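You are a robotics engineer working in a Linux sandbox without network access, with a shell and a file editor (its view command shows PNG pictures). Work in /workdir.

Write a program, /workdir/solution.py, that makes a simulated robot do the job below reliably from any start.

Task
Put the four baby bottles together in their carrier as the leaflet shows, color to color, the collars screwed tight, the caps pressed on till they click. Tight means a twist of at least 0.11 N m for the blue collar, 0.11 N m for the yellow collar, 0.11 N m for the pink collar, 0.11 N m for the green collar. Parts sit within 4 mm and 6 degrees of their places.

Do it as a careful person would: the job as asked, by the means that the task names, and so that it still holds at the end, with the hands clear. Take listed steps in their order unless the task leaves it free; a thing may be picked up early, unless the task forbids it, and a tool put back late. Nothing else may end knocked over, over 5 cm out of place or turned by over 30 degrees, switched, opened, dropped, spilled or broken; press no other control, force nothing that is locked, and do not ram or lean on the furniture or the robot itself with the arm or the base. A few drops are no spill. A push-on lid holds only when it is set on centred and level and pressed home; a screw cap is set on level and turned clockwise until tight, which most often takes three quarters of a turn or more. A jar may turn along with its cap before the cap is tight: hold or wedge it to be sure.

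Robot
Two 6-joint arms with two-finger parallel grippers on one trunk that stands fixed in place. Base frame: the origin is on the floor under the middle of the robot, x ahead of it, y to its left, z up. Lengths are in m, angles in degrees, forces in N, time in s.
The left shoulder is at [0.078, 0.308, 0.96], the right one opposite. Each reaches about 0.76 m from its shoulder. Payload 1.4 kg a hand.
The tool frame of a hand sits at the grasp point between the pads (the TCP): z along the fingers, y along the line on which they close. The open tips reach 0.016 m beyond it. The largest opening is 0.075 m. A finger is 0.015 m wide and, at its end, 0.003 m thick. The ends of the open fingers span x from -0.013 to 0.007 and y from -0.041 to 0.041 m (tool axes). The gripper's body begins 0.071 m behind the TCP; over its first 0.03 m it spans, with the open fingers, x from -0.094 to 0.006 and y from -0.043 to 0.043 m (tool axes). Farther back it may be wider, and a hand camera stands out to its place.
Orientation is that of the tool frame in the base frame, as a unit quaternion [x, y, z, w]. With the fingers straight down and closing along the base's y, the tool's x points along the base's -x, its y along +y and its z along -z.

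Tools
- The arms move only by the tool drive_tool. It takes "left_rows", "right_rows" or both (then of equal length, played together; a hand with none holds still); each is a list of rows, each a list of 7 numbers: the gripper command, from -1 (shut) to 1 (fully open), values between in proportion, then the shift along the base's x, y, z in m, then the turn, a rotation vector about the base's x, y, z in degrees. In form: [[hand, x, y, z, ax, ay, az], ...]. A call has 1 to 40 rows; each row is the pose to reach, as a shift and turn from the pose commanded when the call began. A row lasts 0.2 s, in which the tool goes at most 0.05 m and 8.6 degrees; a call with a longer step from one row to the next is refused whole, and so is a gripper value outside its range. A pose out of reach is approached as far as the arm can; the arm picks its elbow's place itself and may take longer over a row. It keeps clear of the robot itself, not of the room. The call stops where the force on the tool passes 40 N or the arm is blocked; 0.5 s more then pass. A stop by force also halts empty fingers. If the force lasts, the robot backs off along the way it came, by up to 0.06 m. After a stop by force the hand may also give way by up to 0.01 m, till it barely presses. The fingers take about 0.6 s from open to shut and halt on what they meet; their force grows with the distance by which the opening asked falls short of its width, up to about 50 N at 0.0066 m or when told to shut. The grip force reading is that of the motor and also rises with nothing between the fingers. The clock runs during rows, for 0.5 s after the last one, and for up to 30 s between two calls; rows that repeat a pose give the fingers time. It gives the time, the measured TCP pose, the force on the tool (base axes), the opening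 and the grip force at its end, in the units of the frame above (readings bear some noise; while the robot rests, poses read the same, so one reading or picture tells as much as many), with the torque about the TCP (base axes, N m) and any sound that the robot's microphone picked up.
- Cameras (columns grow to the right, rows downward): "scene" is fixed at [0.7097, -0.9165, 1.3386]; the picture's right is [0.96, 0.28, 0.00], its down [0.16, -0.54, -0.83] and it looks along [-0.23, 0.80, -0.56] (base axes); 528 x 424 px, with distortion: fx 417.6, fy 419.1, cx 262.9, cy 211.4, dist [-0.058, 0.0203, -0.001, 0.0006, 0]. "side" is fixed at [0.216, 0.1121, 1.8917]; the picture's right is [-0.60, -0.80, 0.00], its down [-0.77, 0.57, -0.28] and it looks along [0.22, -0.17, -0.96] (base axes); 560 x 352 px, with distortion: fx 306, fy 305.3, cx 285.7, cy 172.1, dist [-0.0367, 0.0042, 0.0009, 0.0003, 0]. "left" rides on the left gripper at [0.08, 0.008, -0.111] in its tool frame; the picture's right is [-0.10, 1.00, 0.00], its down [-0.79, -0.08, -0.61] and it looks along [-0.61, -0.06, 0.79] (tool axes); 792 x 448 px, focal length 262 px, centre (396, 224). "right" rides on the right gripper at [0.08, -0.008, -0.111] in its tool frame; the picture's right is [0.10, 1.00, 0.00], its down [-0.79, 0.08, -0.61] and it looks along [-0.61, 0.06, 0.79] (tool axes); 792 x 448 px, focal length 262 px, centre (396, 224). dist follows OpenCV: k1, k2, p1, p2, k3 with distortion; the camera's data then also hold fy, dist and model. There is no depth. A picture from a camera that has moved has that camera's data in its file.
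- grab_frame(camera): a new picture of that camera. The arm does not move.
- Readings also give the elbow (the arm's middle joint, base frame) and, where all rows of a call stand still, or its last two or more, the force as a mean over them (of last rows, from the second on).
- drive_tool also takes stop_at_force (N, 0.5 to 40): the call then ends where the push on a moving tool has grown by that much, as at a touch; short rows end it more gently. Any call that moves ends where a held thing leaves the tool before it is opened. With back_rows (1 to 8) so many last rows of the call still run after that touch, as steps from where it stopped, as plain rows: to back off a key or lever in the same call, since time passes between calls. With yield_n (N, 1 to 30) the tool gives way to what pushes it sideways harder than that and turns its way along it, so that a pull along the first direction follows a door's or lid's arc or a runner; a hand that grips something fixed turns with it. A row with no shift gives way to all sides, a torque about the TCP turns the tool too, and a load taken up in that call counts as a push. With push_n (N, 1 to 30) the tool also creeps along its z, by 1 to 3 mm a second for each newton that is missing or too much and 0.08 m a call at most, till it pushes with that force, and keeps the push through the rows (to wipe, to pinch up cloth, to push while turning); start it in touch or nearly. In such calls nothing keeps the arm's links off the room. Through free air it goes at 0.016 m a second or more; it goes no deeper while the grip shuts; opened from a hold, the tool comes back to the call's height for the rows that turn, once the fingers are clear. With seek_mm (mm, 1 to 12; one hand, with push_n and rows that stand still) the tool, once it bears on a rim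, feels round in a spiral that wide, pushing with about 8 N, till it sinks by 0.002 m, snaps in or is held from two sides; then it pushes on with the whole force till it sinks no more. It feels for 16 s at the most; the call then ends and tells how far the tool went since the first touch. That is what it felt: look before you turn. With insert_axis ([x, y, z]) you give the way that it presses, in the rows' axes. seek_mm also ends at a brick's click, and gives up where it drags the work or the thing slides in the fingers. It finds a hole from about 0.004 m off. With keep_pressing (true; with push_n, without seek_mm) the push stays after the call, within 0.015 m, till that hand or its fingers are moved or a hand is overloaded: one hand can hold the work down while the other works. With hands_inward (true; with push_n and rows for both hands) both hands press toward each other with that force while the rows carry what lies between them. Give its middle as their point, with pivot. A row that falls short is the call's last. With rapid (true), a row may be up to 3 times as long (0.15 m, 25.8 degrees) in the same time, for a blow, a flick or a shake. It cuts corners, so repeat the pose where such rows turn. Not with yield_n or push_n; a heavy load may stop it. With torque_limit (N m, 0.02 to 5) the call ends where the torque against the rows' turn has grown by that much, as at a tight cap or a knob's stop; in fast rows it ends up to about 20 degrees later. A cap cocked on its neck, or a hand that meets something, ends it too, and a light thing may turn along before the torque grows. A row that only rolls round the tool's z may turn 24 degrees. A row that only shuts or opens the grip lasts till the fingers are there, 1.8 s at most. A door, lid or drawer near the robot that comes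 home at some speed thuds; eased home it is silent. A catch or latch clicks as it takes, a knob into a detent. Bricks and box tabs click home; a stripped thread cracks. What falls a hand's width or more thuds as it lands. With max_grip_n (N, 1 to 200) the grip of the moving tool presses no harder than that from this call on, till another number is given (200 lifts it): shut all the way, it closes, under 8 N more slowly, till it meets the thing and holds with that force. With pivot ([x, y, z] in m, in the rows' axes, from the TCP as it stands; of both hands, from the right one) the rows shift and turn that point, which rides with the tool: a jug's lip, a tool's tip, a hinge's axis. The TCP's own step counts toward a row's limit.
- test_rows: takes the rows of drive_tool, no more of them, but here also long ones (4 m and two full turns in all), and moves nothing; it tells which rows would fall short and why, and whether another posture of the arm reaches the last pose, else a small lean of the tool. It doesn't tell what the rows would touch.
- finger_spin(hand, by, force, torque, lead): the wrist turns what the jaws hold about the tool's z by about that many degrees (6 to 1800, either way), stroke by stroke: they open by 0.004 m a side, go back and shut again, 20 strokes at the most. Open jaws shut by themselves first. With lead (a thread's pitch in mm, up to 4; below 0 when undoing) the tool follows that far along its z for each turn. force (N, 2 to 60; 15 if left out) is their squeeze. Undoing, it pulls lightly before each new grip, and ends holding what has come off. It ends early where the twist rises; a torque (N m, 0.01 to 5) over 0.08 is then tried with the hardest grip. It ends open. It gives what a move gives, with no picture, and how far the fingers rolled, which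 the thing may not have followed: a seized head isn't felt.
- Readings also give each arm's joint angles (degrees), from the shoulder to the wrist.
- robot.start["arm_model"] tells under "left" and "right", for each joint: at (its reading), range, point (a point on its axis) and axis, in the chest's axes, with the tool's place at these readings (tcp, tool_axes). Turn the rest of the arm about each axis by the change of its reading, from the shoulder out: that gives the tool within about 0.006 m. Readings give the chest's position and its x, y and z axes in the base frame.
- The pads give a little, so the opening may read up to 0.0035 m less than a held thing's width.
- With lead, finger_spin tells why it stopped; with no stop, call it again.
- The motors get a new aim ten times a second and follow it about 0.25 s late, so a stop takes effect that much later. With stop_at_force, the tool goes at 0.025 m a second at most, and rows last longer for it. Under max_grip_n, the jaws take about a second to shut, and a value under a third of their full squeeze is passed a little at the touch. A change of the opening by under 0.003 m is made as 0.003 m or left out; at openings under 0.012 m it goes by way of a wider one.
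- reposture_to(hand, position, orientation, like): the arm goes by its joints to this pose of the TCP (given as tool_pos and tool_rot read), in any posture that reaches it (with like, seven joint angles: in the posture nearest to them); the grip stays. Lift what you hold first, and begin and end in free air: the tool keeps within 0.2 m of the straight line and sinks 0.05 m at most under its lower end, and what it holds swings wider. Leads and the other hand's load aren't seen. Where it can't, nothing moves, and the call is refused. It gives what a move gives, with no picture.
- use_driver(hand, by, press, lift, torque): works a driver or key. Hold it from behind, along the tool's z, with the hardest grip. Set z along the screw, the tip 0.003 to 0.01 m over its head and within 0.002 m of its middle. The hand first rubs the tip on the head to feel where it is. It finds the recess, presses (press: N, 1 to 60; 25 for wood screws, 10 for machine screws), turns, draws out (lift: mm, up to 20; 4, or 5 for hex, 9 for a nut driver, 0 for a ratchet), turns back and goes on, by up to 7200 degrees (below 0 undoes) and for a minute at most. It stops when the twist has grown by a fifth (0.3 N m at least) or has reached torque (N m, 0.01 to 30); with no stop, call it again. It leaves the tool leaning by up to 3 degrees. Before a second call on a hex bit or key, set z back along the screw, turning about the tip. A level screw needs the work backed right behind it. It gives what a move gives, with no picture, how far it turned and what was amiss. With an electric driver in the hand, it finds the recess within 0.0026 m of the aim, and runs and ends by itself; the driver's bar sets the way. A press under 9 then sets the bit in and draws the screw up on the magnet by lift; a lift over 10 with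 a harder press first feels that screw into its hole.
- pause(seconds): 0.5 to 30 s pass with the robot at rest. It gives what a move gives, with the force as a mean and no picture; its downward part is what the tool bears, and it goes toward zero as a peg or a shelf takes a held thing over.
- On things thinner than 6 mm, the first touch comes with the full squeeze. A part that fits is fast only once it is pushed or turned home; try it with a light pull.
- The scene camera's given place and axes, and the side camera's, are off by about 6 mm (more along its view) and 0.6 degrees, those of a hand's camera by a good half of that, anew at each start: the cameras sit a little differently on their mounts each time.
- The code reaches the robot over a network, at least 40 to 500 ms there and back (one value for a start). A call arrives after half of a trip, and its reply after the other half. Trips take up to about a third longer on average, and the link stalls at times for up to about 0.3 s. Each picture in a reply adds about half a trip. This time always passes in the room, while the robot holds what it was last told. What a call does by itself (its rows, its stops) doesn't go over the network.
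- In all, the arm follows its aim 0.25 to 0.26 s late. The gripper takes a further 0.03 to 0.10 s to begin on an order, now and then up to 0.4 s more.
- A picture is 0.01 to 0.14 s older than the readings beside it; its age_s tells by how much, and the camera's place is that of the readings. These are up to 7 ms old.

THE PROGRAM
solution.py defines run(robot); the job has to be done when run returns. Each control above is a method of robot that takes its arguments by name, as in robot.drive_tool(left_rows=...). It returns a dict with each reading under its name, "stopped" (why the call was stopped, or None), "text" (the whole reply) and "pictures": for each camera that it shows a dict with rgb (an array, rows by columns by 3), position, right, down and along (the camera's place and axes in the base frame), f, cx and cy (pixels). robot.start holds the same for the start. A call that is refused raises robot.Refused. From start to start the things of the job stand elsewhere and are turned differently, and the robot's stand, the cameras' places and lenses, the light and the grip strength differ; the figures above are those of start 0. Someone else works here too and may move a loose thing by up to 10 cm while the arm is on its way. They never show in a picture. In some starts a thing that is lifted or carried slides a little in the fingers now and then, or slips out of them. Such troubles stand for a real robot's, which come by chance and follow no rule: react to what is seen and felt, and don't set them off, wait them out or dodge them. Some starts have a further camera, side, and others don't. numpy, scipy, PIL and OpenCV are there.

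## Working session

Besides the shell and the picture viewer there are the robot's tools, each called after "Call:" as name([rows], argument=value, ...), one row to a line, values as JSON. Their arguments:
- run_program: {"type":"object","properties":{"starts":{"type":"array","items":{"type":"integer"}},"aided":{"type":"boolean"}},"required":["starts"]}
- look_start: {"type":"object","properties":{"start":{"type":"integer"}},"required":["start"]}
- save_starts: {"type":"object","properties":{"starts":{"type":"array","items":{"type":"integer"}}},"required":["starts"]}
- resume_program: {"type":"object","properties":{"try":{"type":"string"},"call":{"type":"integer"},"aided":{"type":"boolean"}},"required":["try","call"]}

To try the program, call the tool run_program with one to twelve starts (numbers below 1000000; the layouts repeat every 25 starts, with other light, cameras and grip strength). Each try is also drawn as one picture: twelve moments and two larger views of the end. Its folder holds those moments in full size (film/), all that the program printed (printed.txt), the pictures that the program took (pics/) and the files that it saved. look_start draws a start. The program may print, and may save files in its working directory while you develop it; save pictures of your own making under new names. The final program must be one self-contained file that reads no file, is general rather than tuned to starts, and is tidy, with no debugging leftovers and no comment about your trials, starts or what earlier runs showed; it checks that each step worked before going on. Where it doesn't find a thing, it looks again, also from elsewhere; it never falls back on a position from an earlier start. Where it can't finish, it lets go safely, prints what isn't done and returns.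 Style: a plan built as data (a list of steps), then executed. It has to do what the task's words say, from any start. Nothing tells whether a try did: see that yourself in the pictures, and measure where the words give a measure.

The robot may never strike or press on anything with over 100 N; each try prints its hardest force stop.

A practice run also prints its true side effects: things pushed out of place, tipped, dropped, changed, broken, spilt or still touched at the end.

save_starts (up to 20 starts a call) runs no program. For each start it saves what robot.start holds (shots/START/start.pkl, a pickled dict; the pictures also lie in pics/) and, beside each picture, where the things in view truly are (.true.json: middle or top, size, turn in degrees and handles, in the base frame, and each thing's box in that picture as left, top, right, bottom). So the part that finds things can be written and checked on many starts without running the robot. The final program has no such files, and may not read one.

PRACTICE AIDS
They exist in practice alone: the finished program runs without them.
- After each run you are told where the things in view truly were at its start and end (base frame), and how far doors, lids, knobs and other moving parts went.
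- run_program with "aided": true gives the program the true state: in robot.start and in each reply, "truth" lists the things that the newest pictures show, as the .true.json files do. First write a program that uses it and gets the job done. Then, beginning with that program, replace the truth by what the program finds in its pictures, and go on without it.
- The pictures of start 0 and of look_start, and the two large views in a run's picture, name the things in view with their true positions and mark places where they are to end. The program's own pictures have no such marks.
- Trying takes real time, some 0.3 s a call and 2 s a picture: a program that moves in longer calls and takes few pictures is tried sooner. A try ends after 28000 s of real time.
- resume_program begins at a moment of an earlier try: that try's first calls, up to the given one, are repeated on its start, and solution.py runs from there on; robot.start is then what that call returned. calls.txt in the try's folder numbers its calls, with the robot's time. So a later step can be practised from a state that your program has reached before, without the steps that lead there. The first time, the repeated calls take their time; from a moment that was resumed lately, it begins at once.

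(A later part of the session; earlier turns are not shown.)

View /workdir/tmp/e2.png

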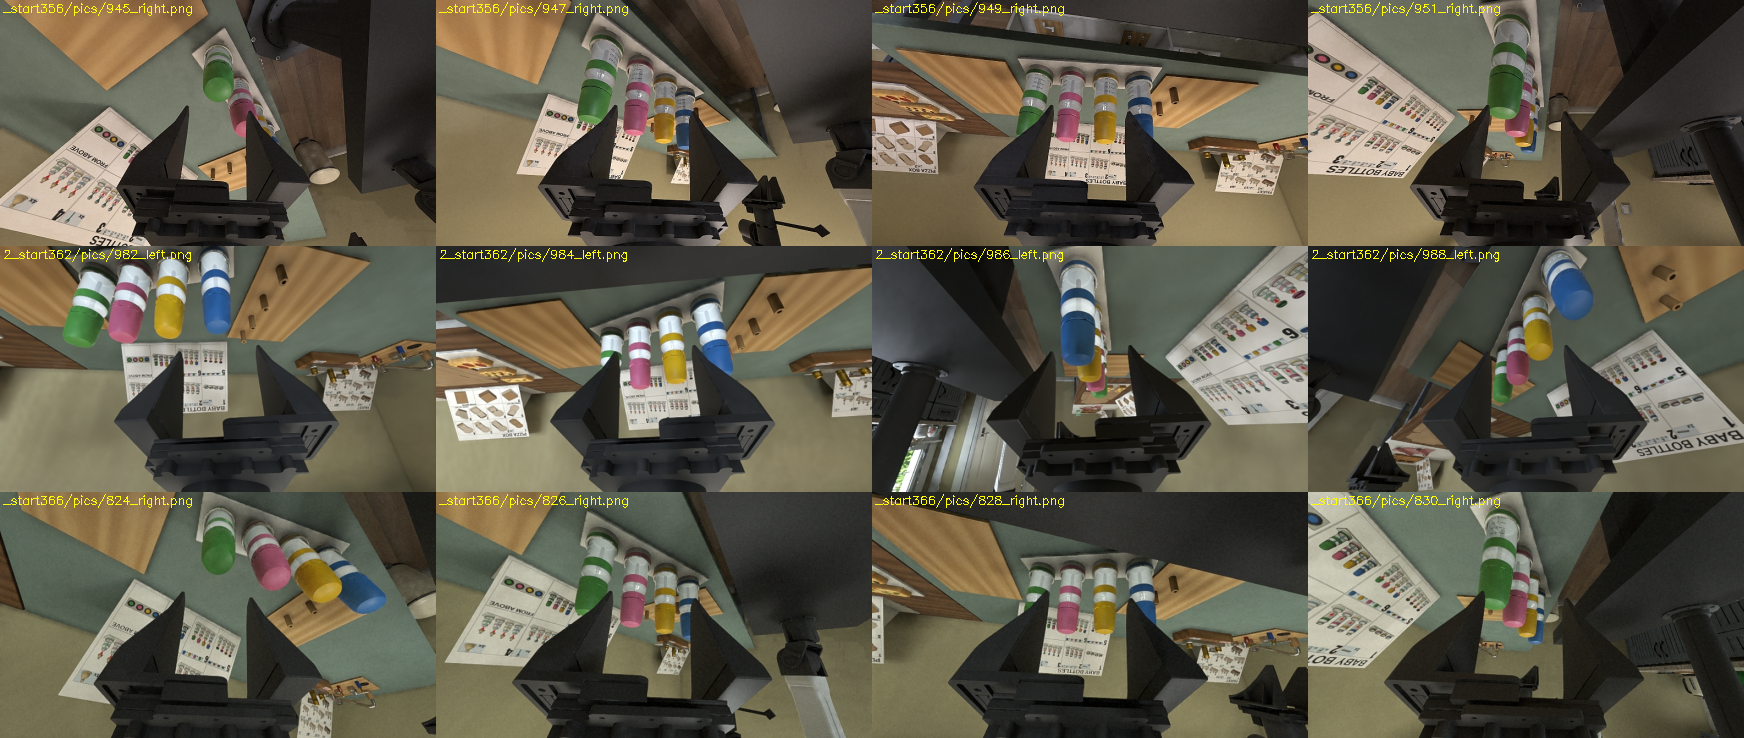

